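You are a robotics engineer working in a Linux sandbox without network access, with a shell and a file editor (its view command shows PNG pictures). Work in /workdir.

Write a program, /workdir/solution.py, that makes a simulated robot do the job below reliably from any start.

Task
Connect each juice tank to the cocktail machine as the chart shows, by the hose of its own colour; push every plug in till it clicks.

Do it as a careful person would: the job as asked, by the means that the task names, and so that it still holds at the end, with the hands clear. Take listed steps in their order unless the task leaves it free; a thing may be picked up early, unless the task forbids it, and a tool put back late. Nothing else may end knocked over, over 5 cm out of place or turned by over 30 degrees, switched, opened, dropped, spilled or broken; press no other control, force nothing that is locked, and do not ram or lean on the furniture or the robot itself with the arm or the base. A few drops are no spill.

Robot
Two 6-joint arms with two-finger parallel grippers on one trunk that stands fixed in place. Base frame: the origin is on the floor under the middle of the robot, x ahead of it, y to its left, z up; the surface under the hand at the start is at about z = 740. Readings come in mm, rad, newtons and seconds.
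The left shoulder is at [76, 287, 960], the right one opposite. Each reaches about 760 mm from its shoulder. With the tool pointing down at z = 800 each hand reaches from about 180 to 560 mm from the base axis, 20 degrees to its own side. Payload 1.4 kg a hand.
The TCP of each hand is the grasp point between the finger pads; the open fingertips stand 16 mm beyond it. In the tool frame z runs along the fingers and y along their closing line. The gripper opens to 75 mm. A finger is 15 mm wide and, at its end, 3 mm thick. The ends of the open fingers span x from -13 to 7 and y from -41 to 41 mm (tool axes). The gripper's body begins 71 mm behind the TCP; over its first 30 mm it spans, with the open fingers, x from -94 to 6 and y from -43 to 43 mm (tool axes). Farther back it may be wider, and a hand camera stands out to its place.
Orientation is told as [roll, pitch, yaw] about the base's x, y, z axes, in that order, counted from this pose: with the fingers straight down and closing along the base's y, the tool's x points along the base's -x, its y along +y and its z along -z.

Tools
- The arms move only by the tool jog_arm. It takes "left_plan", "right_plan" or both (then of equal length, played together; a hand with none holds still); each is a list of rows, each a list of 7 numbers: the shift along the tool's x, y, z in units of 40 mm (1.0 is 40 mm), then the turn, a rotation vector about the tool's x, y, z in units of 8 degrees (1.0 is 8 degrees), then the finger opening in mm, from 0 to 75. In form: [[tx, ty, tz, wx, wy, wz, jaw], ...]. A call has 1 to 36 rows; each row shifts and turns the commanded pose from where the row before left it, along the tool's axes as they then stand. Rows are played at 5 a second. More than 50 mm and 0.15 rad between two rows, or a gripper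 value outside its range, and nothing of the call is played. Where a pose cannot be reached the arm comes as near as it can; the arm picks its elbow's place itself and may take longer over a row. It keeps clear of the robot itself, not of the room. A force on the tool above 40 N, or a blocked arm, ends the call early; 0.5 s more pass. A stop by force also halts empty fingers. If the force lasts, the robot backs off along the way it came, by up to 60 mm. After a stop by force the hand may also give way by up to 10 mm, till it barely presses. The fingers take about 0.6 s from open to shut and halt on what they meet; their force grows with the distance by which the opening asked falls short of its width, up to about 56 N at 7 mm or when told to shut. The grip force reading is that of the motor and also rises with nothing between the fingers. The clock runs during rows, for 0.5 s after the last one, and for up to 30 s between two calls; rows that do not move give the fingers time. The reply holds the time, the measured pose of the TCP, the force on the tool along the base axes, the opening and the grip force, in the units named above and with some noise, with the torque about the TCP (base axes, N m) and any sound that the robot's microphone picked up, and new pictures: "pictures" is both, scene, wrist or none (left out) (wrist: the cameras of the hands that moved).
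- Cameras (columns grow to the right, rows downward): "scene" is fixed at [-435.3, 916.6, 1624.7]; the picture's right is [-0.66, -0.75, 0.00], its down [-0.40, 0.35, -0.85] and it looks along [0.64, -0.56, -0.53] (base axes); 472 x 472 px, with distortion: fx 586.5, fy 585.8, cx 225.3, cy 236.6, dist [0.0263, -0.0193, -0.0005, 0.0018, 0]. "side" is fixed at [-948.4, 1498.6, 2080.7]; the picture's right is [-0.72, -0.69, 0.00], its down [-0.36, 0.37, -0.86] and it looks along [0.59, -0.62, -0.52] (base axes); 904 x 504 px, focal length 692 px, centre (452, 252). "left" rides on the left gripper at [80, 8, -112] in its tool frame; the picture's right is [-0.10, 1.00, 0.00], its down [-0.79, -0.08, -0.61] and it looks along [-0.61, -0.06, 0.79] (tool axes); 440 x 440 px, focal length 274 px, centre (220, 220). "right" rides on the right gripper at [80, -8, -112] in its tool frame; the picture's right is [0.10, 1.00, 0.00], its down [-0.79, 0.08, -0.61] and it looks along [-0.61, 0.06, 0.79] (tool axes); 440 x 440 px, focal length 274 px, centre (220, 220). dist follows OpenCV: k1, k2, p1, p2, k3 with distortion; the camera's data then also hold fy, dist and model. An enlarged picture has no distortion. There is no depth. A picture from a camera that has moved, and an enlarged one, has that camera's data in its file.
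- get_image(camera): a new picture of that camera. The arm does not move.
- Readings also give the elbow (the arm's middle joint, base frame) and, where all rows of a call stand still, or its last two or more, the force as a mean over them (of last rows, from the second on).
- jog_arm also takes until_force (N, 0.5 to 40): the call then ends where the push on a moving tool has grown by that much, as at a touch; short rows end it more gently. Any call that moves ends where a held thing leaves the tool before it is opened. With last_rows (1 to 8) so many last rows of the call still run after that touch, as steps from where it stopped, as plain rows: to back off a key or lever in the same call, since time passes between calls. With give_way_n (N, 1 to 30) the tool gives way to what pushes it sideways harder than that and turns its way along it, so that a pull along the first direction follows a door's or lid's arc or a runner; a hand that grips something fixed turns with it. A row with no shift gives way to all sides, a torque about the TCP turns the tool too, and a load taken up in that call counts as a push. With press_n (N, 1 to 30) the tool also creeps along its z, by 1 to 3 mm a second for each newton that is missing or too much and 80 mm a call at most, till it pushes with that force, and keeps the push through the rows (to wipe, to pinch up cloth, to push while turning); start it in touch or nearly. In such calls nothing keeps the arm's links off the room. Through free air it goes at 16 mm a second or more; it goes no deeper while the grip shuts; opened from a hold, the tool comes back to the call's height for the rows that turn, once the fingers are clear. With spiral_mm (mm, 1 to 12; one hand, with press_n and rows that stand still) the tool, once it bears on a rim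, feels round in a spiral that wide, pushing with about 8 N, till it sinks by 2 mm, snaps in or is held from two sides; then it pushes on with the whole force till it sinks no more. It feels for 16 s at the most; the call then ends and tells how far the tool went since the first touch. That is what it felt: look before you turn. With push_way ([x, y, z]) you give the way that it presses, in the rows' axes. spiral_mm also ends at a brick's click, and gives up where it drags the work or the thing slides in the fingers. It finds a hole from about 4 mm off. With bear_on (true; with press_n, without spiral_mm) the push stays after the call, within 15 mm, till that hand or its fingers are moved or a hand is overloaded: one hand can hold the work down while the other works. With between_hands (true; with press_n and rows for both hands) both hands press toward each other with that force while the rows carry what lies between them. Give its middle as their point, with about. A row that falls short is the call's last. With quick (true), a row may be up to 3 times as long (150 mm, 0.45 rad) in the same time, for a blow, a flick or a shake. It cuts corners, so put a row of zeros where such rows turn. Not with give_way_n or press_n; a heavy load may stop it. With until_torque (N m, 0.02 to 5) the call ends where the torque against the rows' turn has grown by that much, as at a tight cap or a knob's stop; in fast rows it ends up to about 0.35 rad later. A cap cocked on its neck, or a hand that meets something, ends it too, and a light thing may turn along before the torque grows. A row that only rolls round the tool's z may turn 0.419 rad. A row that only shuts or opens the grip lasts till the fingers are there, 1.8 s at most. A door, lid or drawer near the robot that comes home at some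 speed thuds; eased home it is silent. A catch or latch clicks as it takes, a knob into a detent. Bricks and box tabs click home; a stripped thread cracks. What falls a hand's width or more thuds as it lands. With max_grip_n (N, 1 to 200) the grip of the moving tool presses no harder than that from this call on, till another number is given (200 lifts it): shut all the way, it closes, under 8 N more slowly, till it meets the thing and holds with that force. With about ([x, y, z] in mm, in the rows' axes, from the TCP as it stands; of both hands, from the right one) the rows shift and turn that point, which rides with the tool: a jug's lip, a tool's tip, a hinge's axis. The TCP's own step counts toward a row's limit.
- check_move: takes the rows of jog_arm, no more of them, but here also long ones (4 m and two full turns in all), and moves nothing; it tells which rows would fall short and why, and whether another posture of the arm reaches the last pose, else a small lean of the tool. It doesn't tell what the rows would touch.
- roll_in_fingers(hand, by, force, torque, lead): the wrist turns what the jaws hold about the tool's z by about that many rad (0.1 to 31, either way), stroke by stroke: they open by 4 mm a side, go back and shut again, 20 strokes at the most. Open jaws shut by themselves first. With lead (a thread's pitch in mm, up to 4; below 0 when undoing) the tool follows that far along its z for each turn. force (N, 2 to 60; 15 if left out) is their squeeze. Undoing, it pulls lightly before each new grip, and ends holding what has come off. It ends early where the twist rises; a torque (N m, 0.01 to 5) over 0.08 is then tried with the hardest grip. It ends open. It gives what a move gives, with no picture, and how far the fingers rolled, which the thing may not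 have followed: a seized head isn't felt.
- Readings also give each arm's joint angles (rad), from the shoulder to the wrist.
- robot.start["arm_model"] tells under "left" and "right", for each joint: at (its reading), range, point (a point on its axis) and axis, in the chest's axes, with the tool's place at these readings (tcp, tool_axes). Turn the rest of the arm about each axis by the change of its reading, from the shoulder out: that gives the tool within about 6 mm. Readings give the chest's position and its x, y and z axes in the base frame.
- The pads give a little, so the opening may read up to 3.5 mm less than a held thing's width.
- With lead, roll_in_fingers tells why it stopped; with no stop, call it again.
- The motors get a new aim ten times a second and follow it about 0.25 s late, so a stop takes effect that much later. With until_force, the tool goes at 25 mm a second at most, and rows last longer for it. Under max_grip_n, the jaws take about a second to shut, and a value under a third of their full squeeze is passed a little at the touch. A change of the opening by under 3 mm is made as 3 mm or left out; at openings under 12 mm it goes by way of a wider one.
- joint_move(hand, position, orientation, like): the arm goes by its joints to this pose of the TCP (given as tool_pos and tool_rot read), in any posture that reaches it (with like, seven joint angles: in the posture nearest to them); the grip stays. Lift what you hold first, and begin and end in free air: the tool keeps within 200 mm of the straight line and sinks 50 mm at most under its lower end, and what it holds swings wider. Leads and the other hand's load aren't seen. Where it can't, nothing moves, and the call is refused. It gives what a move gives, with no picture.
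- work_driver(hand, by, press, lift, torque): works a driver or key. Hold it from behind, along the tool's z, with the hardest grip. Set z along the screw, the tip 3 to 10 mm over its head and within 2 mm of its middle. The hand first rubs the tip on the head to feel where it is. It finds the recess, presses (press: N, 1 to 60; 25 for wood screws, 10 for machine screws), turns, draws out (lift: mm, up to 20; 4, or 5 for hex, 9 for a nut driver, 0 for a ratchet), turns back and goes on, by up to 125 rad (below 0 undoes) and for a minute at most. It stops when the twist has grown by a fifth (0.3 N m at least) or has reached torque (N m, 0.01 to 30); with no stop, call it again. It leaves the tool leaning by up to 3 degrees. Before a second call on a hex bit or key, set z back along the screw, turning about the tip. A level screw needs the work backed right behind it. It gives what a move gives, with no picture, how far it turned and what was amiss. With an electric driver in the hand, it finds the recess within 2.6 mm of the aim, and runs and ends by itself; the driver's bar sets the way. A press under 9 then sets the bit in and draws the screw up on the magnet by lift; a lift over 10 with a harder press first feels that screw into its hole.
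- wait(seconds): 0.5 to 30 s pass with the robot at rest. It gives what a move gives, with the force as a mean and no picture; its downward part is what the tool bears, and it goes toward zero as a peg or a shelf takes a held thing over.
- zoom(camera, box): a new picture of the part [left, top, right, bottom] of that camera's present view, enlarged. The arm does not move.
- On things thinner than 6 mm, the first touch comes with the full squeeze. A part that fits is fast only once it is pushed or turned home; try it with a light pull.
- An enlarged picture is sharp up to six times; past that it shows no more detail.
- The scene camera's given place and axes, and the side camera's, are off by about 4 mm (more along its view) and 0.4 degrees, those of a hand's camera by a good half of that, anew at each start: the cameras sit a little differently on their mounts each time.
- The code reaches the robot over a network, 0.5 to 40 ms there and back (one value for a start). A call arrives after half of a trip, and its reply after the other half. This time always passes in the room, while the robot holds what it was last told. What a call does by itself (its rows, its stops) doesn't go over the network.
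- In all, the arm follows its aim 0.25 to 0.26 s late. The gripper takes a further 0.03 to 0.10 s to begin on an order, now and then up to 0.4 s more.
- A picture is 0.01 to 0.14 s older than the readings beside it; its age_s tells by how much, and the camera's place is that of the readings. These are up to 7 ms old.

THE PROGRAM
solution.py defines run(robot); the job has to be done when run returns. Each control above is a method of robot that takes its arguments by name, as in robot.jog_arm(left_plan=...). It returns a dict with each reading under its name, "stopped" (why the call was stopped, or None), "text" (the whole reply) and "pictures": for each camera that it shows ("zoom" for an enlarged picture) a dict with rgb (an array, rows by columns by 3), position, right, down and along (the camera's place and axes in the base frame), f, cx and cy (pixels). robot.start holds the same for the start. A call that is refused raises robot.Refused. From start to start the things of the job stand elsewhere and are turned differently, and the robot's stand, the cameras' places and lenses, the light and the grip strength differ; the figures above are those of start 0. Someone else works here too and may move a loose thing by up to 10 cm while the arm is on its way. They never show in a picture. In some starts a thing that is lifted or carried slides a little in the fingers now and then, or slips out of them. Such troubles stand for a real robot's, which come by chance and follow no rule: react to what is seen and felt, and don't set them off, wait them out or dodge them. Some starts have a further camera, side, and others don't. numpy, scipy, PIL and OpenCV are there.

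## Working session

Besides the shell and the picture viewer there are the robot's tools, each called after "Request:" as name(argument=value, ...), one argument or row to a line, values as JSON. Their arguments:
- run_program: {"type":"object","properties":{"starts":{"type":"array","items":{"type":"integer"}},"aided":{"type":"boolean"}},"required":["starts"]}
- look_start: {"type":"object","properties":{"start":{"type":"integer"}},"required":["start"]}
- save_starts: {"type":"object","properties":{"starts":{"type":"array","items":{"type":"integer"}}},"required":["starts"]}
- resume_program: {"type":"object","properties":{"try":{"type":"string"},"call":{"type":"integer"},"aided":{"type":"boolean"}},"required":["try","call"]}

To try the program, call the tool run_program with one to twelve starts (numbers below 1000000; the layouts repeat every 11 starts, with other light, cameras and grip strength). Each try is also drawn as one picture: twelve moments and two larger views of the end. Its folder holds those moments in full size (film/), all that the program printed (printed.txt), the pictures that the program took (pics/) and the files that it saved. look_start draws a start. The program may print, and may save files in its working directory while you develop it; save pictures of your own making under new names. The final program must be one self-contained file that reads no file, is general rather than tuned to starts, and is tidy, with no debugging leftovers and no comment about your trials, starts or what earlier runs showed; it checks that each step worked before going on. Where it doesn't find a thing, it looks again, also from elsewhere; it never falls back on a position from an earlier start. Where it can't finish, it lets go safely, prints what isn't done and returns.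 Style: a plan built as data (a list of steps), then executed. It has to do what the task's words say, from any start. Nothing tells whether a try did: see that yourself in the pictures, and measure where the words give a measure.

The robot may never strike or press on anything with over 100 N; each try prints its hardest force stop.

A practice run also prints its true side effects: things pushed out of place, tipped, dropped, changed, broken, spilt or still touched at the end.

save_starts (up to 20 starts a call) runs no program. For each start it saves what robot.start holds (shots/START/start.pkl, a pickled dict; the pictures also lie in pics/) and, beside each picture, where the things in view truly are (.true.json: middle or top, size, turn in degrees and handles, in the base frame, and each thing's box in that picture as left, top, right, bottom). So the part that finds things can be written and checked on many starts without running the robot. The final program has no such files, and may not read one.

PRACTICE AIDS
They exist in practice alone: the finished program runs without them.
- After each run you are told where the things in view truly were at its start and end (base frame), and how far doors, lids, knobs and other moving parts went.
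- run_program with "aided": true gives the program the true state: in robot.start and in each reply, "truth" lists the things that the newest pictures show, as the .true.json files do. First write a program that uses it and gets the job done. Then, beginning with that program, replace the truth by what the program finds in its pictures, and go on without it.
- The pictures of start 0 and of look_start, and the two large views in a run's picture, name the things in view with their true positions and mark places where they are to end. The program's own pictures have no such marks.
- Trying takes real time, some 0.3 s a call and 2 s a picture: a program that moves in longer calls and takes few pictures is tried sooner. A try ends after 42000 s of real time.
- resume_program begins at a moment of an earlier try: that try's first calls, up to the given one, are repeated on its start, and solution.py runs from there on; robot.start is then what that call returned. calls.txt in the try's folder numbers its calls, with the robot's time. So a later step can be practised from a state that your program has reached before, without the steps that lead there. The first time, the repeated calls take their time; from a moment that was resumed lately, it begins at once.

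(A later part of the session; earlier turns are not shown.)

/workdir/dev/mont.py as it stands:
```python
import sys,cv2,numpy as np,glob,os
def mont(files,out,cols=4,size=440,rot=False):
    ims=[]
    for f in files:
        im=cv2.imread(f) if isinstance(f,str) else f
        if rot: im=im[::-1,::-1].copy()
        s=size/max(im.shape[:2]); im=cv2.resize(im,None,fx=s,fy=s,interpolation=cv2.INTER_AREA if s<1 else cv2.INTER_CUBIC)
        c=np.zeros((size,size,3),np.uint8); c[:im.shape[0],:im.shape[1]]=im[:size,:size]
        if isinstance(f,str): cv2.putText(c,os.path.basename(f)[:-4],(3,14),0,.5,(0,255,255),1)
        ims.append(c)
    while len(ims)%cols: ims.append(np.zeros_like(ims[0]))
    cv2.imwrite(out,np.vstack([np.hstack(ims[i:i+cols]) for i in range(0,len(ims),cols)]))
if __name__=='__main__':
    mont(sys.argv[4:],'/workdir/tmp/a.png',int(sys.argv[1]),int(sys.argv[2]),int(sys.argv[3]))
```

View /workdir/tmp/a.png

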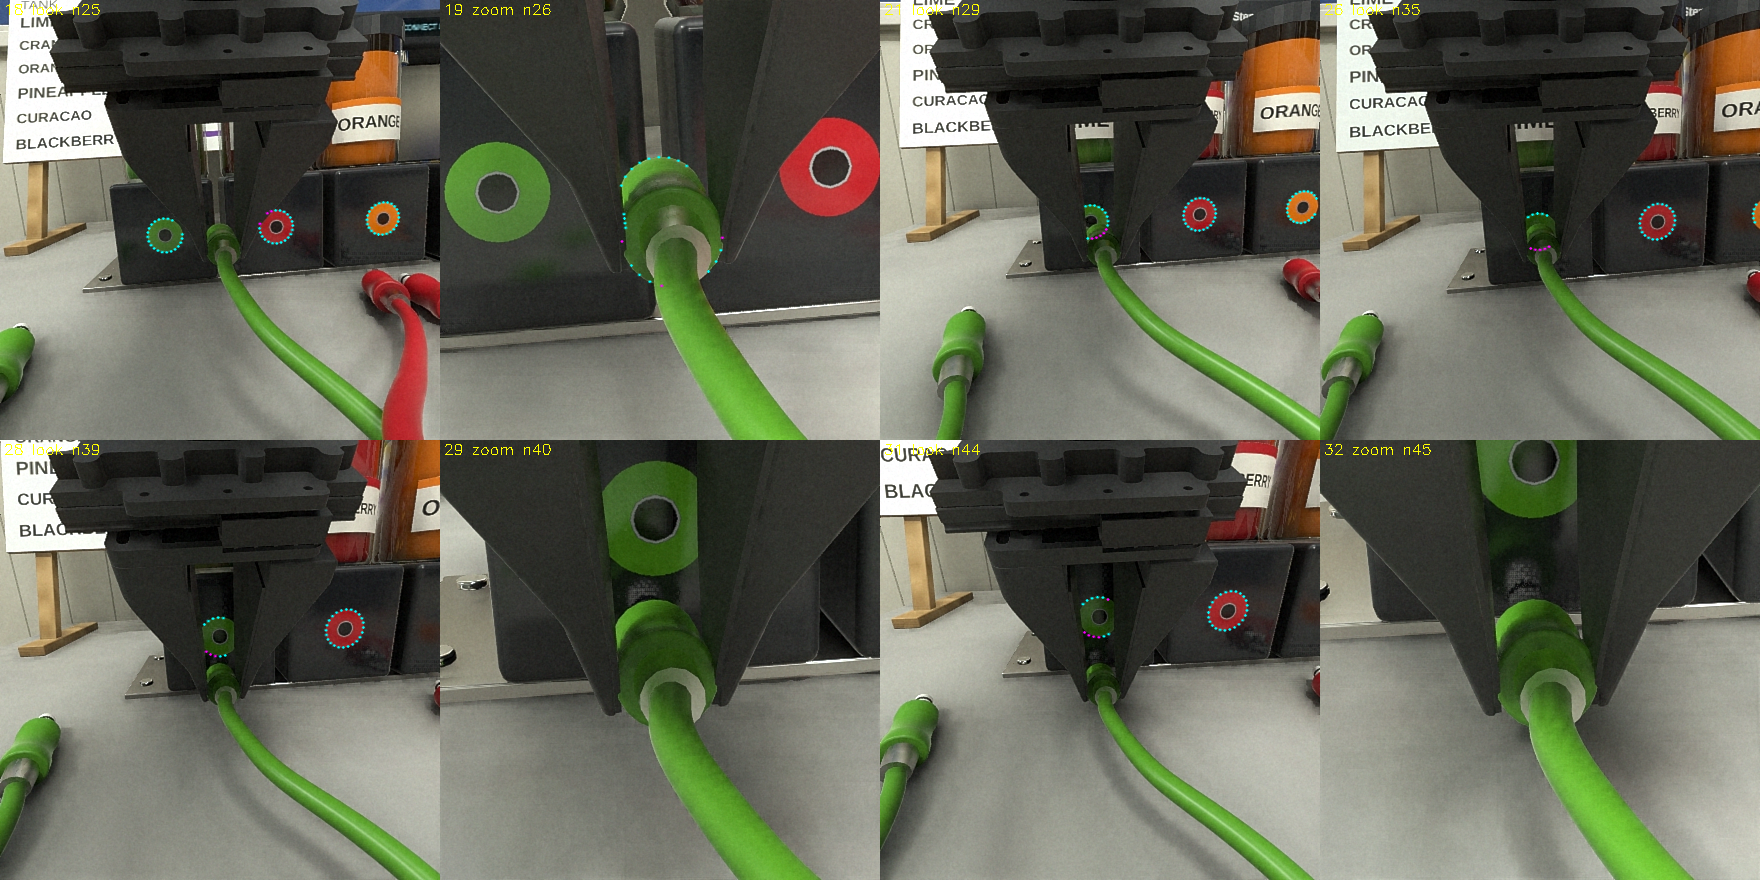

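```bash
cd /workdir && ls -la . src dev runs && cat build.sh && cat src/01_head.py src/02_geom.py src/03_view.py
```

```text
.:
total 76
drwxr-xr-x  9 agent agent  4096 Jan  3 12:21 .
drwxr-xr-x 22 root  root   4096 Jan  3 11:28 ..
-rwxr-xr-x  1 agent agent   280 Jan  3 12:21 build.sh
drwxr-xr-x  2 agent agent  4096 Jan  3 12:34 dev
drwxr-xr-x  2 agent agent  4096 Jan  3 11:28 pics
drwxr-xr-x 11 agent agent  4096 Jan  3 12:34 runs
drwxr-xr-x 22 agent agent  4096 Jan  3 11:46 shots
-rw-r--r--  1 agent agent 34358 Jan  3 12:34 solution.py
drwxr-xr-x  2 agent agent  4096 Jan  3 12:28 src
drwxr-xr-x  3 agent agent  4096 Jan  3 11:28 start0
drwxr-xr-x  2 agent agent  4096 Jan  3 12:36 tmp

dev:
total 124
drwxr-xr-x 2 agent agent  4096 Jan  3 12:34 .
drwxr-xr-x 9 agent agent  4096 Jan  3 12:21 ..
-rw-r--r-- 1 agent agent  3775 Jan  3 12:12 ba.py
-rw-r--r-- 1 agent agent  7340 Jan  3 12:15 ba2.py
-rw-r--r-- 1 agent agent  1960 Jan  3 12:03 base0.py
-rw-r--r-- 1 agent agent 31171 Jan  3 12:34 core.py
-rw-r--r-- 1 agent agent  1068 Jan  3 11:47 e1.py
-rw-r--r-- 1 agent agent  1432 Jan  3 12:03 e2.py
-rw-r--r-- 1 agent agent  1276 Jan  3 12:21 e3.py
-rw-r--r-- 1 agent agent  1492 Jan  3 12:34 e4.py
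-rw-r--r-- 1 agent agent  1695 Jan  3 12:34 ex.py
-rw-r--r-- 1 agent agent  2825 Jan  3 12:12 feat.py
-rw-r--r-- 1 agent agent  1194 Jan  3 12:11 kin.py
-rw-r--r-- 1 agent agent  1294 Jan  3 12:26 lv.py
-rw-r--r-- 1 agent agent   807 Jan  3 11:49 mont.py
-rw-r--r-- 1 agent agent  1827 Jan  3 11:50 t1.py
-rw-r--r-- 1 agent agent  1078 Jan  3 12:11 t2.py
-rw-r--r-- 1 agent agent   511 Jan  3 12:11 t3.py
-rw-r--r-- 1 agent agent   733 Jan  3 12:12 t4.py
-rw-r--r-- 1 agent agent   923 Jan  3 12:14 t5.py
-rw-r--r-- 1 agent agent  2107 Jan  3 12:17 t6.py
-rw-r--r-- 1 agent agent   935 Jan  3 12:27 t7.py
-rw-r--r-- 1 agent agent   611 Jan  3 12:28 t8.py

runs:
total 44
drwxr-xr-x 11 agent agent 4096 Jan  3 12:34 .
drwxr-xr-x  9 agent agent 4096 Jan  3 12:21 ..
drwxr-xr-x  4 agent agent 4096 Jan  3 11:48 002_start9
drwxr-xr-x  4 agent agent 4096 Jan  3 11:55 003_start2
drwxr-xr-x  4 agent agent 4096 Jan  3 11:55 003_start3
drwxr-xr-x  4 agent agent 4096 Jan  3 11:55 003_start9
drwxr-xr-x  4 agent agent 4096 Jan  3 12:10 004_start2
drwxr-xr-x  4 agent agent 4096 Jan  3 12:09 004_start9
drwxr-xr-x  4 agent agent 4096 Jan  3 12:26 005_start5
drwxr-xr-x  4 agent agent 4096 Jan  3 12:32 006_start9
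drwxr-xr-x  4 agent agent 4096 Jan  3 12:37 007_start9

src:
total 56
drwxr-xr-x 2 agent agent  4096 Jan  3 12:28 .
drwxr-xr-x 9 agent agent  4096 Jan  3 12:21 ..
-rw-r--r-- 1 agent agent  1498 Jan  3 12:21 01_head.py
-rw-r--r-- 1 agent agent  1762 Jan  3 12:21 02_geom.py
-rw-r--r-- 1 agent agent  5890 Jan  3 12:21 03_view.py
-rw-r--r-- 1 agent agent  4916 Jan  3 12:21 04_machine.py
-rw-r--r-- 1 agent agent  5767 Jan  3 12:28 05_plugs.py
-rw-r--r-- 1 agent agent 10271 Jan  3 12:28 07_arm.py
-rw-r--r-- 1 agent agent  1067 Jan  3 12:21 dbg.py
#!/bin/bash
# usage: build.sh [experiment.py]
cd /workdir
cat src/0*.py > dev/core.py; cat src/dbg.py >> dev/core.py
if [ -n "$1" ]; then cat dev/core.py $1 > solution.py; else sed 's/^def run(robot):$/def main(robot):/' src/0*.py > solution.py; cat src/dbg.py >> solution.py; fi
"""Connect each juice tank to the cocktail machine as the chart shows.

All places are told in the machine's frame, in mm: its origin lies on the table under the middle
of the row of ports, x points into the machine, y to the left, z up. Each arm learns how its
readings relate to that frame by watching the machine's front with its hand camera.
"""
import cv2
import numpy as np
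from scipy.optimize import linear_sum_assignment
from scipy.spatial.transform import Rotation

# The machine. Sockets 0-2 and 9-11 are the tanks', 3-8 are the ports 1 to 6.
SOCKET_Y = np.array([350, 270, 190, 112.5, 67.5, 22.5, -22.5, -67.5, -112.5, -190, -270, -350])
SOCKET_Z = 40.0
SOCKETS = np.c_[np.zeros(12), SOCKET_Y, np.full(12, SOCKET_Z)]
IS_PORT = np.abs(SOCKET_Y) < 150
RING_RADIUS = np.where(IS_PORT, 11.0, 12.2)
PANEL_TOP, PANEL_BOTTOM, PANEL_HALF = 76.4, 6.4, 138.2
HUES = {"green": 96, "red": 357, "orange": 25, "yellow": 51, "blue": 218, "purple": 270}

# A plug. Its frame lies in the middle of its coloured body, with x toward the nose.
BODY_RADIUS, WAIST_RADIUS, BODY_HALF, NOSE_END, CRIMP_END = 8.5, 7.6, 14.0, 28.0, -24.0

# The hand.
FINGERTIP = np.array([-3.0, 1.5, 16.0])
PITCH = 43.0  # tilt of the fingers at which the hand clears the tanks and its camera the table
JOINTS = [0, 1, 3, 4, 5, 6]
FRICTION = np.array([0.006, 0.013, 0.014, 0.013, 0.013, 0.010])  # rad by which each joint trails
TOOL_DOWN = np.diag([-1.0, 1.0, -1.0])


class Trouble(Exception):
    """A step did not work."""


# ---------------------------------------------------------------- geometry

def frame(position=(0, 0, 0), axes=None):
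    matrix = np.eye(4)
    matrix[:3, 3] = position
    if axes is not None:
        matrix[:3, :3] = axes
    return matrix


def turn(vector):
    return cv2.Rodrigues(np.asarray(vector, float))[0]


def twist(step):
    """The frame of a shift (step[:3]) and a rotation vector (step[3:])."""
    return frame(step[:3], turn(step[3:]))


def untwist(matrix):
    return np.r_[matrix[:3, 3], Rotation.from_matrix(matrix[:3, :3]).as_rotvec()]


def between(a, b):
    """The twist that leads from frame a to frame b, in a's axes."""
    return untwist(np.linalg.inv(a) @ b)


def carry(matrix, points):
    return np.asarray(points) @ matrix[:3, :3].T + matrix[:3, 3]


def shifted(pose, x=0.0, y=0.0, z=0.0):
    return frame((x, y, z)) @ pose


def unit(vectors):
    return vectors / (np.linalg.norm(vectors, axis=-1, keepdims=True) + 1e-12)


def heading(yaw, rise=0.0):
    """Axes whose x is turned left by yaw and raised by rise (degrees)."""
    return turn([0, 0, np.radians(yaw)]) @ turn([0, -np.radians(rise), 0])


def yaw_of(pose):
    return np.degrees(np.arctan2(pose[1, 0], pose[0, 0]))


def hand_pose(position, yaw, pitch):
    """The tool with its fingers swung forward from straight down by pitch, then turned by yaw."""
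    return frame(position, heading(yaw, pitch) @ TOOL_DOWN)


def spread(shift, degrees):
    """A covariance of twists from their standard deviations."""
    return np.diag(np.r_[np.ones(3) * shift, np.radians(np.ones(3) * degrees)] ** 2)


def slopes(function, x, step=1e-5):
    value = function(x)
    return value, np.stack([(function(x + d) - value) / step for d in np.eye(len(x)) * step], -1)


# ---------------------------------------------------------------- pictures

def sample(image, pixels):
    flat = np.asarray(pixels, np.float32).reshape(-1, 2)
    padded = np.pad(flat, ((0, -len(flat) % 64 + 64), (0, 0))).reshape(-1, 64, 2)
    values = cv2.remap(image, padded, None, cv2.INTER_LINEAR, borderMode=cv2.BORDER_REPLICATE)
    return values.ravel()[:len(flat)].reshape(np.shape(pixels)[:-1])


def grey_point(rgb):
    """The picture's own colour for grey things."""
    pixels = rgb[::3, ::3].reshape(-1, 3).astype(np.float32)
    top = pixels.max(1)
    plain = pixels[(top - pixels.min(1) < 0.27 * top) & (top < 250)]
    return np.median(plain[plain.max(1) >= np.percentile(plain.max(1), 50)], axis=0)


class View:
    """A white-balanced picture (1 is the table's brightness) and the camera's pose."""

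    def __init__(self, picture, white=None, pose=None):
        self.white = grey_point(picture["rgb"]) if white is None else white
        rgb = (picture["rgb"] / self.white).astype(np.float32)
        self.raw = picture["rgb"]  # DBG
        self.grey = rgb.min(2)
        self.chroma = rgb.max(2) - self.grey
        hsv = cv2.cvtColor(rgb, cv2.COLOR_RGB2HSV)
        self.hue = hsv[..., 0]
        self.coloured = (hsv[..., 1] > 0.42) & (self.chroma > 0.14)
        self.f = picture["f"]
        self.centre = np.array([picture["cx"], picture["cy"]]) - 0.5
        self.size = np.array(rgb.shape[1::-1])
        self.hidden = np.zeros(rgb.shape[:2], np.float32)
        self.pose = pose

    def layer(self, name):
        """How strongly each pixel shows this: "grey", "chroma" or the name of a colour."""
        if name not in HUES:
            return getattr(self, name)
        return self.chroma * np.exp(-(self.hue_gap(name) / 18) ** 4)

    def hue_gap(self, colour):
        return np.abs((self.hue - HUES[colour] + 180) % 360 - 180)

    def mask(self, colour):
        return self.coloured & (self.hue_gap(colour) < 13 + 7 * (HUES[colour] in range(90, 300)))

    def pixels(self, points):
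        """Where points, given in the camera's axes, appear."""
        return self.f * points[..., :2] / np.maximum(points[..., 2:], 5.0) + self.centre

    def project(self, points):
        return self.pixels(carry(np.linalg.inv(self.pose), points))

    def rays(self, pixels):
        flat = (np.asarray(pixels) - self.centre) / self.f
        return unit(np.concatenate([flat, np.ones_like(flat[..., :1])], -1))

    def at_height(self, pixels, z):
        rays = self.rays(pixels) @ self.pose[:3, :3].T
        reach = (z - self.pose[2, 3]) / np.minimum(rays[..., 2:], -0.02)
        return self.pose[:3, 3] + rays * reach

    def shows(self, pixels, margin=3):
        inside = ((pixels > margin) & (pixels < self.size - 1 - margin)).all(-1)
        return inside & (sample(self.hidden, pixels) < 0.5)

    def hide(self, corners):
        """Marks the convex thing with these corners (camera axes) as blocking the view."""
        hull = cv2.convexHull(self.pixels(corners).clip(-9000, 9000).astype(np.int32))
        cv2.fillConvexPoly(self.hidden, hull, 1.0)

    def edges(self, name, pixels, normals, reach):
        """Along each normal: the offset of the steepest fall of a layer, and its height."""
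        steps = np.arange(-reach - 1, reach + 1.01, 0.5)
        profile = sample(self.layer(name), pixels[:, None] + steps[:, None] * normals[:, None])
        fall, steps = profile[:, :-4] - profile[:, 4:], steps[2:-2]
        best = (fall * (1 - 0.4 * (steps / reach) ** 2)).argmax(1)
        height = fall[np.arange(len(best)), best]
        near = np.abs(steps - steps[best, None]) < 1.6
        weight = np.clip(fall - 0.5 * height[:, None], 0, None) * near
        return (weight @ steps) / (weight.sum(1) + 1e-9), height


def fit_outline(view, place, outline, covariance, reaches, start=None, noise=0.5):
    """Moves a model till its outline lies on the picture's edges.

    place(x) is the model's frame in the camera's axes, with x scattered about zero by covariance.
    outline(eye) gives points, tangents, the side on which the layer falls, and the layers' names.
    Returns x, the information that the picture gave about it, which points show and which fit.
    """
    prior = np.linalg.inv(covariance)
    x = np.zeros(len(prior)) if start is None else np.array(start, float)
    for reach in reaches:
        model = place(x)
        points, tangents, sides, names = outline(np.linalg.inv(model)[:3, 3])
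        pixels, ahead, aside = (view.pixels(carry(model, points + 0.1 * d))
                                for d in (0, tangents, sides))
        normals = unit((ahead - pixels) @ [[0, -1], [1, 0]])
        normals *= np.sign(((aside - pixels) * normals).sum(1))[:, None]
        shown = view.shows(pixels) & (carry(model, points)[:, 2] > 30)
        offsets, heights = np.zeros((2, len(points)))
        for name in set(names[shown]):
            part = shown & (names == name)
            offsets[part], heights[part] = view.edges(name, pixels[part], normals[part], reach)
        found = heights > 0.07
        targets = pixels + offsets[:, None] * normals
        gaps, jacobian = slopes(
            lambda y: ((view.pixels(carry(place(y), points)) - targets) * normals).sum(1), x)
        step = np.zeros(len(x))
        for slack in np.geomspace(reach / 2, max(reach / 8, noise), 6):
            left = gaps + jacobian @ step
            weight = found / (1 + (left / slack) ** 2) ** 2 / (2 * noise) ** 2
            information = jacobian.T @ (jacobian * weight[:, None])
            step = -np.linalg.solve(information + prior, jacobian.T @ (weight * gaps) + prior @ x)
        x = x + step
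    fits = found & (np.abs(gaps + jacobian @ step) < 2 * noise)
    view.marks = getattr(view, "marks", []) + [(view.pixels(carry(place(x), points))[shown], fits[shown])]  # DBG
    return x, information, shown, fits
```

```bash
cd /workdir && cat src/04_machine.py src/05_plugs.py
```

```text
# ---------------------------------------------------------------- the machine's front

def circle(count):
    """Unit vectors all round the x axis."""
    angles = np.linspace(0, 2 * np.pi, count, endpoint=False)
    return np.c_[np.zeros(count), np.cos(angles), np.sin(angles)]


def front_outline(_eye):
    """The rings round the sockets and the rim of the light panel."""
    points, sides, names = [], [], []
    for socket, radius, port in zip(SOCKETS, RING_RADIUS, IS_PORT):
        points += list(socket + radius * circle(24))
        sides += list(-circle(24) if port else circle(24))
        names += ["grey" if port else "chroma"] * 24
    for y in np.linspace(-125, 125, 30):
        points += [(0, y, PANEL_TOP), (0, y, PANEL_BOTTOM)]
        sides += [(0, 0, 1), (0, 0, -1)]
    for z in np.linspace(15, 68, 8):
        points += [(0, PANEL_HALF, z), (0, -PANEL_HALF, z)]
        sides += [(0, 1, 0), (0, -1, 0)]
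    names += ["grey"] * (len(points) - len(names))
    return np.array(points), np.cross([1, 0, 0], sides), np.array(sides), np.array(names)


def oval_blobs(mask):
    """The middles and axes of the parts of a mask whose outer rim is an ellipse."""
    contours, links = cv2.findContours(mask.astype(np.uint8), cv2.RETR_CCOMP, cv2.CHAIN_APPROX_NONE)
    for contour, link in zip(contours, links[0] if contours else []):
        if link[3] >= 0 or not 18 <= len(contour) <= 200:
            continue
        middle, (a, b), angle = cv2.fitEllipseDirect(contour)
        if min(a, b) < max(5, 0.35 * max(a, b)):
            continue
        axes = turn([0, 0, np.radians(angle)])[:2, :2] * [a / 2, b / 2]
        radii = np.linalg.norm((contour[:, 0] - middle) @ np.linalg.inv(axes).T, axis=1)
        if np.abs(radii - 1).max() * min(a, b) / 2 < 1.4:
            yield np.array(middle), axes


def find_rings(view):
    """Things that look like a socket's ring, as (pixel, radius in pixels, whether a port's)."""
    rings, around = [], circle(8)[:, 1:]
    for middle, axes in oval_blobs(view.coloured):
        band = np.median(sample(view.chroma, middle + 0.7 * around @ axes.T))
        if sample(view.chroma, middle[None])[0] < 0.5 * band:
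            rings.append((middle, np.linalg.norm(axes, 2), False))
    panel = cv2.morphologyEx(cv2.blur(view.grey, (3, 3)), cv2.MORPH_CLOSE, np.ones((41, 41)))
    for middle, axes in oval_blobs((view.grey < 0.66 * panel) & ~view.coloured):
        if sample(view.chroma, middle + 1.3 * around @ axes.T).max() < 0.3:
            rings.append((middle, np.linalg.norm(axes, 2), True))
    return rings


def match_rings(view, place, covariance):
    """The correction x of a rough camera pose under which most rings lie on sockets, or None."""
    rings = find_rings(view)
    sizes = view.f * RING_RADIUS / np.maximum(carry(place(np.zeros(6)), SOCKETS)[:, 2], 5.0)
    pairs = [(r, s) for r, (_, radius, port) in enumerate(rings) for s in range(12)
             if port == IS_PORT[s] and 0.6 < radius / sizes[s] < 1.5]
    prior, results = np.linalg.inv(covariance), []
    for seed in pairs:
        matched, x = [seed], np.zeros(6)
        while True:
            seen, sockets = np.array([rings[r][0] for r, _ in matched]), [s for _, s in matched]
            for _ in range(2):
                pixels, jacobian = slopes(lambda y: view.pixels(carry(place(y), SOCKETS)), x)
                rows = jacobian[sockets].reshape(-1, 6)
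                left = np.linalg.inv(prior + rows.T @ rows)
                step = left @ (rows.T @ (seen - pixels[sockets]).ravel() - prior @ x)
                x, pixels = x + step, pixels + jacobian @ step
            gates = np.linalg.inv(jacobian @ left @ jacobian.transpose(0, 2, 1) + np.eye(2))
            options = [((rings[r][0] - pixels[s]) @ gates[s] @ (rings[r][0] - pixels[s]), r, s)
                       for r, s in pairs if all(r != a and s != b for a, b in matched)]
            if not options or min(options)[0] > 12 or x @ prior @ x > 40:
                break
            matched.append(min(options)[1:])
        if len(matched) >= 5 and len({IS_PORT[s] for s in sockets}) == 2:
            results.append((len(matched) - x @ prior @ x / 10, x))
    return max(results, key=lambda result: result[0])[1] if results else None


def locate(view, covariance):
    """Corrects view.pose by the machine's front; returns the information gained, or None."""
    guess = view.pose

    def place(x):
        return np.linalg.inv(guess @ twist(x))

    rough = np.sqrt(covariance[:3, :3].trace()) > 9
    start = match_rings(view, place, covariance) if rough else np.zeros(6)
    if start is None:
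        return None
    x, information, shown, fits = fit_outline(view, place, front_outline, covariance,
                                              (7, 4, 2.5, 2), start)
    if fits.sum() < max(18, 0.3 * shown.sum()):
        return None
    view.pose = guess @ twist(x)
    return information


# ---------------------------------------------------------------- plugs

AHEAD = np.array([1.0, 0.0, 0.0])


def plug_outline(colour, flanks=True):
    """The outline of a plug's coloured body: its flanks and the rims of its two ends."""

    def outline(eye):
        distance = max(np.hypot(eye[1], eye[2]), 1e-3)
        near = eye * [0, 1, 1] / distance
        aside = np.cross(AHEAD, near)
        parts = []
        stations = [(s, 8.35) for s in (11.5, 9, -9.5, -12)] + [(s, 7.5) for s in (5, 2, -1, -4)]
        for along, radius in stations if flanks and distance > 30 else []:
            lean = radius / distance
            for sign in (1, -1):
                out = near * lean + sign * aside * np.sqrt(1 - lean ** 2)
                parts.append((along * AHEAD + radius * out, AHEAD, out))
        for end in (1, -1):
            facing = eye[0] * end > BODY_HALF
            steep = distance > 0.8 * abs(eye[0])
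            angles = ([-72, -60, 60, 72] if steep else [-75, -60, -45, -30, 30, 45, 60, 75]) \
                if facing else np.linspace(-56, 56, 9)
            for angle in np.radians(angles):
                out = (-near if facing else near) * np.cos(angle) + aside * np.sin(angle)
                parts.append((end * BODY_HALF * AHEAD + 8.05 * out, np.cross(AHEAD, out), end * AHEAD))
        return (*map(np.array, zip(*parts)), np.full(len(parts), colour))

    return outline


def plug_pose(base, x):
    """A plug's frame, shifted by x[:3] and swung about its own y and z by x[3:]."""
    return base @ twist(np.r_[x[:3], 0, x[3:]])


def plug_marks(view, middles, directions, along, across, toward):
    """The pixels of marks on plugs: along the axis, across it and toward the camera, in mm."""
    sight = view.pose[:3, 3] - middles
    aside = unit(np.cross(directions, sight))
    near = np.cross(aside, directions)
    grid = np.array([(a, b, toward) for a in along for b in across])
    axes = np.stack([directions, aside, near], -2)
    return view.project(middles[..., None, :] + grid @ axes)


def plug_likeness(view, colour, middles, directions):
    """How well the colour fills the bodies of plugs that lie so, and how well it ends there."""
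    mask = view.mask(colour).astype(np.float32)

    def share(*marks):
        return sample(mask, plug_marks(view, middles, directions, *marks)).mean(-1)

    body = share(np.linspace(-12, 12, 9), (-6, -3, 0, 3, 6), 0)
    flanks = share(np.linspace(-11, 11, 6), (-10.5, 10.5), 0)
    ends = share((20, 23, 26), (-2, 2), 4) + share((-17, -20, -23), (-3, 0, 3), 5.5)
    return body - 0.25 * flanks - 0.25 * ends


def nose_evidence(view, colour, pose):
    """Above zero if the plug points the way its frame does: nose ahead, hose behind."""
    mask, evidence = view.mask(colour).astype(np.float32), 0.0
    for sign in (1, -1):
        def marks(*where):
            return plug_marks(view, pose[:3, 3], sign * pose[:3, 0], *where)

        shaft = sample(view.grey, marks(np.arange(17, 28, 0.5), (-1.5, 0, 1.5), 3.8)).reshape(-1, 3).mean(1)
        ring = max(min(shaft[:i].max(), shaft[i:].max()) - shaft[i] for i in range(7, 16))
        hose = sample(mask, marks((-27, -29, -31, -33), np.arange(-4, 5), 2)).reshape(4, -1).max(1).mean()
        evidence += sign * (min(2 * ring, 1.0) + 0.8 * hose)
    return evidence


def fit_plug(view, colour, guess, doubt, reaches):
    """The pose of a plug near a guess, and the share of its outline that fits."""
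    inverse = np.linalg.inv(view.pose)
    covariance = np.diag(np.r_[doubt[:3], np.radians(doubt[3:])] ** 2)
    x, _, shown, fits = fit_outline(view, lambda x: inverse @ plug_pose(guess, x),
                                    plug_outline(colour), covariance, reaches)
    return plug_pose(guess, x), fits.sum() / max(shown.sum(), 0.7 * len(shown))


def find_plugs(view, colour):
    """The plugs of a colour that lie on the table, as (pose, how sure, from 0 to 1)."""
    mask = cv2.morphologyEx(view.mask(colour).astype(np.uint8), cv2.MORPH_CLOSE, np.ones((3, 3)))
    thickness = cv2.distanceTransform(mask, cv2.DIST_L2, 5)
    pixels = np.argwhere(thickness > 2.5)[:, ::-1].astype(float)
    if not len(pixels):
        return []
    places = view.at_height(pixels, BODY_RADIUS)
    scale = view.f / np.maximum((places - view.pose[:3, 3]) @ view.pose[:3, 2], 1)
    width = sample(thickness, pixels) / scale
    places = places[(width > 5.2) & (width < 16) & (places[:, 0] < -8) & (places[:, 0] > -300)
                    & (np.abs(places[:, 1]) < 600) & (scale > 0.55)]
    if not len(places):
        return []
    places = np.unique((places / [1.5, 1.5, 0.5]).round(), axis=0) * [1.5, 1.5, 0.5]
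    yaws = np.arange(0, 360, 8)
    directions = np.array([heading(yaw)[:, 0] for yaw in yaws])
    middles, directions = np.broadcast_arrays(places[:, None], directions[None])
    scores = plug_likeness(view, colour, middles, directions)
    plugs = []
    while scores.max() > 0.6 and len(plugs) < 6:
        i, j = np.unravel_index(scores.argmax(), scores.shape)
        reach = 3.0 * view.f / np.linalg.norm(places[i] - view.pose[:3, 3])
        pose, fit = fit_plug(view, colour, frame(places[i], heading(yaws[j])), (4, 4, 1.0, 3, 12),
                             (max(reach, 3), max(reach / 2, 2.5), 2))
        evidence = nose_evidence(view, colour, pose)
        if evidence < 0:
            pose = pose @ frame(axes=heading(180))
        scores[np.linalg.norm(places - places[i], axis=1) < 9] = 0
        if fit > 0.5 and all(np.linalg.norm(pose[:3, 3] - other[:3, 3]) > 13 for other, _ in plugs):
            plugs.append((pose, fit * min(1.0, 0.5 + abs(evidence))))
            scores[np.linalg.norm(places - pose[:3, 3], axis=1) < 12] = 0
    return sorted(plugs, key=lambda plug: -plug[1])
```

```bash
cd /workdir && cat src/07_arm.py src/dbg.py dev/ex.py dev/lv.py
```

```text
# ---------------------------------------------------------------- the arms

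class Kinematics:
    """Where the tool and the camera are for given joint readings, learned from pictures.

    What is learned: the robot's stand (0-5), the joints' offsets (6-11), their sag (12-15) and
    the camera's turn on its mount (16-18).
    """

    def __init__(self, start, side):
        model, chest = start["arm_model"][side], np.array(start["chest position"])
        self.rest = np.array(model["at"])[JOINTS]
        self.limits = np.array(model["range"])[JOINTS]
        self.axes = unit(np.array(model["axis"])[JOINTS])
        self.points = np.array(model["point"])[JOINTS] + chest
        self.tool = frame(model["tcp"] + chest,
                          Rotation.from_matrix(np.array(model["tool_axes"]).T).as_matrix())
        picture = start["pictures"][side]
        axes = np.array([picture[key] for key in ("right", "down", "along")]).T
        camera = frame(picture["position"], Rotation.from_matrix(axes).as_matrix())
        self.mount = np.linalg.inv(self.tool) @ camera
        self.learned = np.zeros(19)
        self.doubt = np.diag(np.r_[30, 45, 3, np.radians([0.3, 0.3, 4] + [2.0] * 5 + [3.0]),
                                   0.01, 0.01, 0.01, 0.01, np.radians([0.4] * 3)] ** 2)
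        self.local = np.eye(4)

    def chain(self, joints):
        """The tool's pose as the robot reads it, and the joints' axes and points."""
        link, axes, points = np.eye(4), [], []
        for axis, point, angle in zip(self.axes, self.points, joints - self.rest):
            axes.append(link[:3, :3] @ axis)
            points.append(carry(link, point))
            rotation = turn(axis * angle)
            link = link @ frame(point - rotation @ point, rotation)
        return link @ self.tool, np.array(axes), np.array(points)

    def modelled(self, joints, learned):
        tool, axes, points = self.chain(joints)
        weight = np.cross(carry(tool, (-40, 0, -120)) - points, (0, 0, -1)) / 250
        sag = np.r_[0, learned[12:16], 0] * (weight * axes).sum(1)
        machine = frame((470, 0, 740)) @ twist(learned[:6])
        return np.linalg.inv(machine) @ self.chain(joints + learned[6:12] + sag)[0]

    def pose(self, joints):
        return self.local @ self.modelled(joints, self.learned)

    def camera(self, joints, learned):
        return self.modelled(joints, learned) @ self.mount @ frame(axes=turn(learned[16:]))

    def eye(self):
        """The camera's frame in the tool's."""
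        return self.mount @ frame(axes=turn(self.learned[16:]))

    def correct(self, view, joints):
        """Finds the pose of a new picture and learns from it; tells whether that worked."""
        view.pose = guess = self.camera(joints, self.learned)
        jacobian = slopes(lambda p: between(guess, self.camera(joints, p)), self.learned)[1]
        slack = spread(1.0, 0.25)
        information = locate(view, jacobian @ self.doubt @ jacobian.T + slack)
        if information is None:
            view.pose = self.local @ guess
            return False
        noise = slack + np.linalg.inv(information + np.linalg.inv(spread(100, 30)))
        learned = self.learned
        for _ in range(2):
            gap, jacobian = slopes(lambda p: between(view.pose, self.camera(joints, p)), learned)
            gain = self.doubt @ jacobian.T @ np.linalg.inv(jacobian @ self.doubt @ jacobian.T + noise)
            learned = self.learned - gain @ (gap + jacobian @ (self.learned - learned))
        self.learned, self.doubt = learned, self.doubt - gain @ jacobian @ self.doubt
        self.local = view.pose @ np.linalg.inv(self.camera(joints, learned))
        view.surprise = between(guess, view.pose)  # DBG
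        return True

    def solve(self, target, joints):
        """The readings at which the tool has the target pose, or None if out of reach."""
        scale = np.r_[1, 1, 1, 200, 200, 200]
        for _ in range(40):
            gap = between(self.pose(joints), target) * scale
            if np.abs(gap).max() < 0.02:
                inside = (joints > self.limits[:, 0] + 0.04) & (joints < self.limits[:, 1] - 0.04)
                return joints if inside.all() else None
            jacobian = self.jacobian(joints) * scale[:, None]
            step = np.linalg.solve(jacobian.T @ jacobian + np.eye(6), jacobian.T @ gap)
            joints = joints + step * min(1, 0.3 / np.abs(step).max())
        return None

    def jacobian(self, joints):
        """The tool's twist, in its own axes, for each joint's turn."""
        tool, axes, points = self.chain(joints)
        return np.c_[np.cross(axes, tool[:3, 3] - points) @ tool[:3, :3], axes @ tool[:3, :3]].T


class Arm:
    """One arm with its gripper and its camera."""

    def __init__(self, robot, side):
        self.robot, self.side, self.sign = robot, side, 1 if side == "left" else -1
        self.kinematics = Kinematics(robot.start, side)
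        self.reply = robot.start
        self.aim = self.kinematics.chain(self.joints)[0]
        self.jaw = 75.0
        self.lag = np.array([-FRICTION, FRICTION])

    def reading(self, name):
        return self.reply[f"{self.side}_{name}"]

    @property
    def joints(self):
        return np.array(self.reading("joint angles"))[JOINTS]

    @property
    def pose(self):
        return self.kinematics.pose(self.joints)

    def joints_for(self, pose, near=None):
        joints = self.kinematics.solve(pose, self.joints if near is None else near)
        if joints is None:
            raise Trouble(f"the {self.side} arm can't reach {pose[:3, 3].round()}")
        return joints

    def rows_to(self, aims, step):
        """Rows that lead the commanded pose through these aims in straight lines."""
        rows, here = [], self.aim
        for aim in aims:
            whole = between(here, aim)
            count = int(max(np.linalg.norm(whole[:3]) / step, np.linalg.norm(whole[3:]) / 0.12)) + 1
            poses = [here @ twist(whole * i / count) for i in range(count + 1)]
            for a, b in zip(poses, poses[1:]):
                part = between(a, b)
                rows.append(np.r_[part[:3] / 40, np.degrees(part[3:]) / 8, self.jaw].tolist())
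            here = aim
        return rows

    def still(self, count):
        return [[0, 0, 0, 0, 0, 0, self.jaw]] * count

    def play(self, rows, **options):
        self.reply = self.robot.jog_arm(**{f"{self.side}_plan": rows}, **options)
        note("jog", self, rows=rows, options=options)  # DBG
        return self.reply

    def steer(self, joint_path, step=30.0, rest=1, **options):
        """Plays the commanded pose through these joint angles; tells whether nothing stopped it."""
        aims = [self.kinematics.chain(joints)[0] for joints in joint_path]
        rows = self.rows_to(aims, step) + self.still(rest)
        self.aim = aims[-1]
        for first in range(0, len(rows), 36):
            reply = self.play(rows[first:first + 36], **options)
            if reply["stopped"] or "out of reach" in reply["text"]:
                self.relax()
                return False
        return True

    def relax(self):
        """Makes the pose at which the arm stands its commanded pose."""
        position, angles = self.reading("tool_pos"), self.reading("tool_rot")
        self.reply = self.robot.joint_move(hand=self.side, position=position, orientation=angles,
                                           like=self.reading("joint angles"))
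        self.aim = frame(position, Rotation.from_euler("xyz", angles).as_matrix() @ TOOL_DOWN)
        note("relax", self)  # DBG

    def move(self, *poses, step=30.0, rest=2):
        """Goes through the poses, aiming beyond the last by what each joint trails."""
        path = [self.joints]
        for pose in poses:
            path.append(self.joints_for(pose, path[-1]))
        goal, way = path[-1], path[-1] - path[-2]
        side, busy = (way > 0).astype(int), np.abs(way) > 0.0008
        lead = np.where(busy, self.lag[side, range(6)], self.lag.mean(0))
        if not self.steer(path[1:-1] + [goal + lead], step, rest):
            raise Trouble(f"the {self.side} arm was stopped on its way")
        short = np.clip(goal - self.joints, -0.008, 0.008)
        self.lag[side, range(6)] += np.where(busy, 0.6 * short, 0)

    def settle(self, pose, point=(0, 0, 0), tolerance=(1.5, 1.0, 1.0), tries=6):
        """Corrects the arm till a point of the tool is within tolerance of where pose puts it."""
        for _ in range(tries):
            if (np.abs(carry(self.pose, point) - carry(pose, point)) < tolerance).all():
                return True
            self.move(pose, step=8.0, rest=1)
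        return False

    def look(self):
        """A picture of the hand camera, with its pose found from the machine where it shows."""
        self.reply = self.robot.wait(seconds=0.5)
        picture = self.robot.get_image(camera=self.side)["pictures"][self.side]
        view = View(picture)
        self.hide_fingers(view)
        view.located = self.kinematics.correct(view, self.joints)
        note("look", self, view=view, picture=picture)  # DBG
        return view

    def zoom(self, view, point, times):
        """An enlarged picture round a point, from the pose of the view just taken."""
        half = view.size / times / 2
        middle = np.clip(view.project(point) + 0.5, half, view.size - half)
        box = np.r_[middle - half, middle + half].round().astype(int).tolist()
        picture = self.robot.zoom(camera=self.side, box=box)["pictures"]["zoom"]
        close = View(picture, view.white, view.pose)
        self.hide_fingers(close)
        note("zoom", self, view=close, picture=picture)  # DBG
        return close

    def hide_fingers(self, view):
        inverse, gap = np.linalg.inv(self.kinematics.eye()), self.reading("opening") / 2
        for sign in (1, -1):
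            corners = [(x, sign * (gap + y), z) for x, y, z in
                       [(-8, -1, 17), (2, -1, 17), (2, 4, 17), (8, -1, -5), (10, -1, -71),
                        (10, 27, -71), (-50, -1, -71), (-50, 27, -71)]]
            view.hide(carry(inverse, corners))
        view.hide(carry(inverse, [(x, y, z) for x in (10, -90) for y in (-60, 60) for z in (-62, -100)]))


import pickle, time, os
LOG=[]; T0=time.time()
np.set_printoptions(suppress=True,linewidth=170,precision=2)
def note(tag,arm=None,**kw):
    d=dict(tag=tag,wall=time.time()-T0,**kw)
    if arm is not None:
        d.update(side=arm.side,reply={k:v for k,v in arm.reply.items() if k!='pictures'},aim=arm.aim.copy(),pose=arm.pose,joints=arm.joints,jaw=arm.jaw,learned=arm.kinematics.learned.copy(),eye=arm.kinematics.eye(),n=getattr(arm.robot,'_n',None))
    if 'view' in d:
        v=d.pop('view'); d['cam']=v.pose.copy(); d['white']=v.white; d['located']=getattr(v,'located',None); d['surprise']=getattr(v,'surprise',None)
        if not hasattr(v,'marks'): v.marks=[]
        d['_view']=v; d['hidden']=np.packbits(v.hidden>0)
    LOG.append(d)
    for e in [e for e in LOG if '_view' in e][:-6]: e['marks']=e.pop('_view').marks
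def dump():
    for e in LOG:
        if '_view' in e: e['marks']=e.pop('_view').marks
    pickle.dump(LOG,open('log.pkl','wb'))
def run(robot):
    LOG.append(dict(tag='start',start=robot.start))
    try: main(robot)
    finally: dump()
def show(tag,a,extra=''):
    p=a.pose; r=a.reply
    txt=[l for l in r['text'].split('\n') if not l.startswith(('left_','right_','chest','t:','left joints','right joints'))]
    print(tag,'t',r['t'],p[:3,3].round(1),'pitch %.1f'%np.degrees(np.arctan2(np.hypot(p[0,2],p[1,2]),-p[2,2])),'F',a.reading('contact_force'),'open',a.reading('opening'),a.reading('gripper_force'),r['stopped'],txt,extra)
def calib(a):
    s=a.sign
    for pos,yaw,pitch in [((-130,150,210),0,42),((-110,300,150),-10,25),((-120,200,90),-30,45),((-130,270,200),0,5)]:
        a.move(hand_pose((pos[0],s*pos[1],pos[2]),s*yaw,pitch)); v=a.look()
    return v
def grip_pose(plug,z=19,pitch=PITCH):
    p=carry(plug,(-8,0,0)); p[2]=z
    return hand_pose(p,yaw_of(plug),pitch)
def held(a,v,col,guess):
    c=a.zoom(v,carry(a.pose@guess,(0,0,0)),3)
    pose,q=fit_plug(c,col,a.pose@guess,(3,2,3,5,3),(24,12,6,3))
    h=np.linalg.inv(a.pose)@pose
    print('  held',between(guess,h)*[1,1,1,57,57,57],round(q,2),'tip',carry(pose,(28,0,0)),'dir',pose[:3,0]*57)
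    return h
def level(h):
    x=h[:3,0]; y=unit(np.array([0,1.,0])-x*x[1]); return frame(h[:3,3],np.c_[x,y,np.cross(x,y)])
def save(a,name,**kw):
    k=a.kinematics
    pickle.dump(dict(k=dict(k.__dict__),aim=a.aim,lag=a.lag,jaw=a.jaw,side=a.side,**kw),open(f'/workdir/tmp/{name}.pkl','wb')); print('saved at call',a.robot._n)
def restore(robot,name):
    d=pickle.load(open(f'/workdir/tmp/{name}.pkl','rb')); a=Arm.__new__(Arm); a.robot=robot; a.side=d['side']; a.sign=1 if a.side=='left' else -1
    a.kinematics=Kinematics.__new__(Kinematics); a.kinematics.__dict__.update(d['k']); a.aim=d['aim']; a.lag=d['lag']; a.jaw=d['jaw']; a.reply=robot.start
    return a,d
import sys,pickle,glob,cv2,numpy as np
sys.path.insert(0,'/workdir/dev')
from mont import mont
def load(run):
    d=sorted(glob.glob(f'/workdir/runs/{run}*'))[-1]; return pickle.load(open(d+'/log.pkl','rb'))
def draw(e,scale=1,marks=True):
    im=e['picture']['rgb'][...,::-1].copy(); im=cv2.resize(im,None,fx=scale,fy=scale,interpolation=cv2.INTER_CUBIC)
    if marks:
        if 'hidden' in e and marks>1:
            h=np.unpackbits(e['hidden']).reshape(e['picture']['rgb'].shape[:2]); h=cv2.resize(h,im.shape[1::-1],interpolation=0)
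            cv2.drawContours(im,cv2.findContours(h,1,1)[0],-1,(255,0,255),1)
        for px,ok in e.get('marks',[]):
            for (x,y),o in zip(px,ok): cv2.circle(im,(int((x+.5)*scale*16-8),int((y+.5)*scale*16-8)),12,(255,255,0) if o else (255,0,255),-1,cv2.LINE_AA,4)
    im=im[::-1,::-1].copy(); cv2.putText(im,f"{e.get('i','')} {e['tag']} n{e.get('n')}",(3,14),0,.5,(0,255,255),1)
    return im
if __name__=='__main__':
    L=load(sys.argv[1])
    for i,e in enumerate(L): e['i']=i
    P=[e for e in L if 'picture' in e]
    cols,size,marks=map(int,sys.argv[2:5])
    sel=eval(sys.argv[5]) if len(sys.argv)>5 else P
    if isinstance(sel[0],int): sel=[L[i] for i in sel]
    mont([draw(e,size/440,marks) for e in sel],'/workdir/tmp/a.png',cols,size)
```

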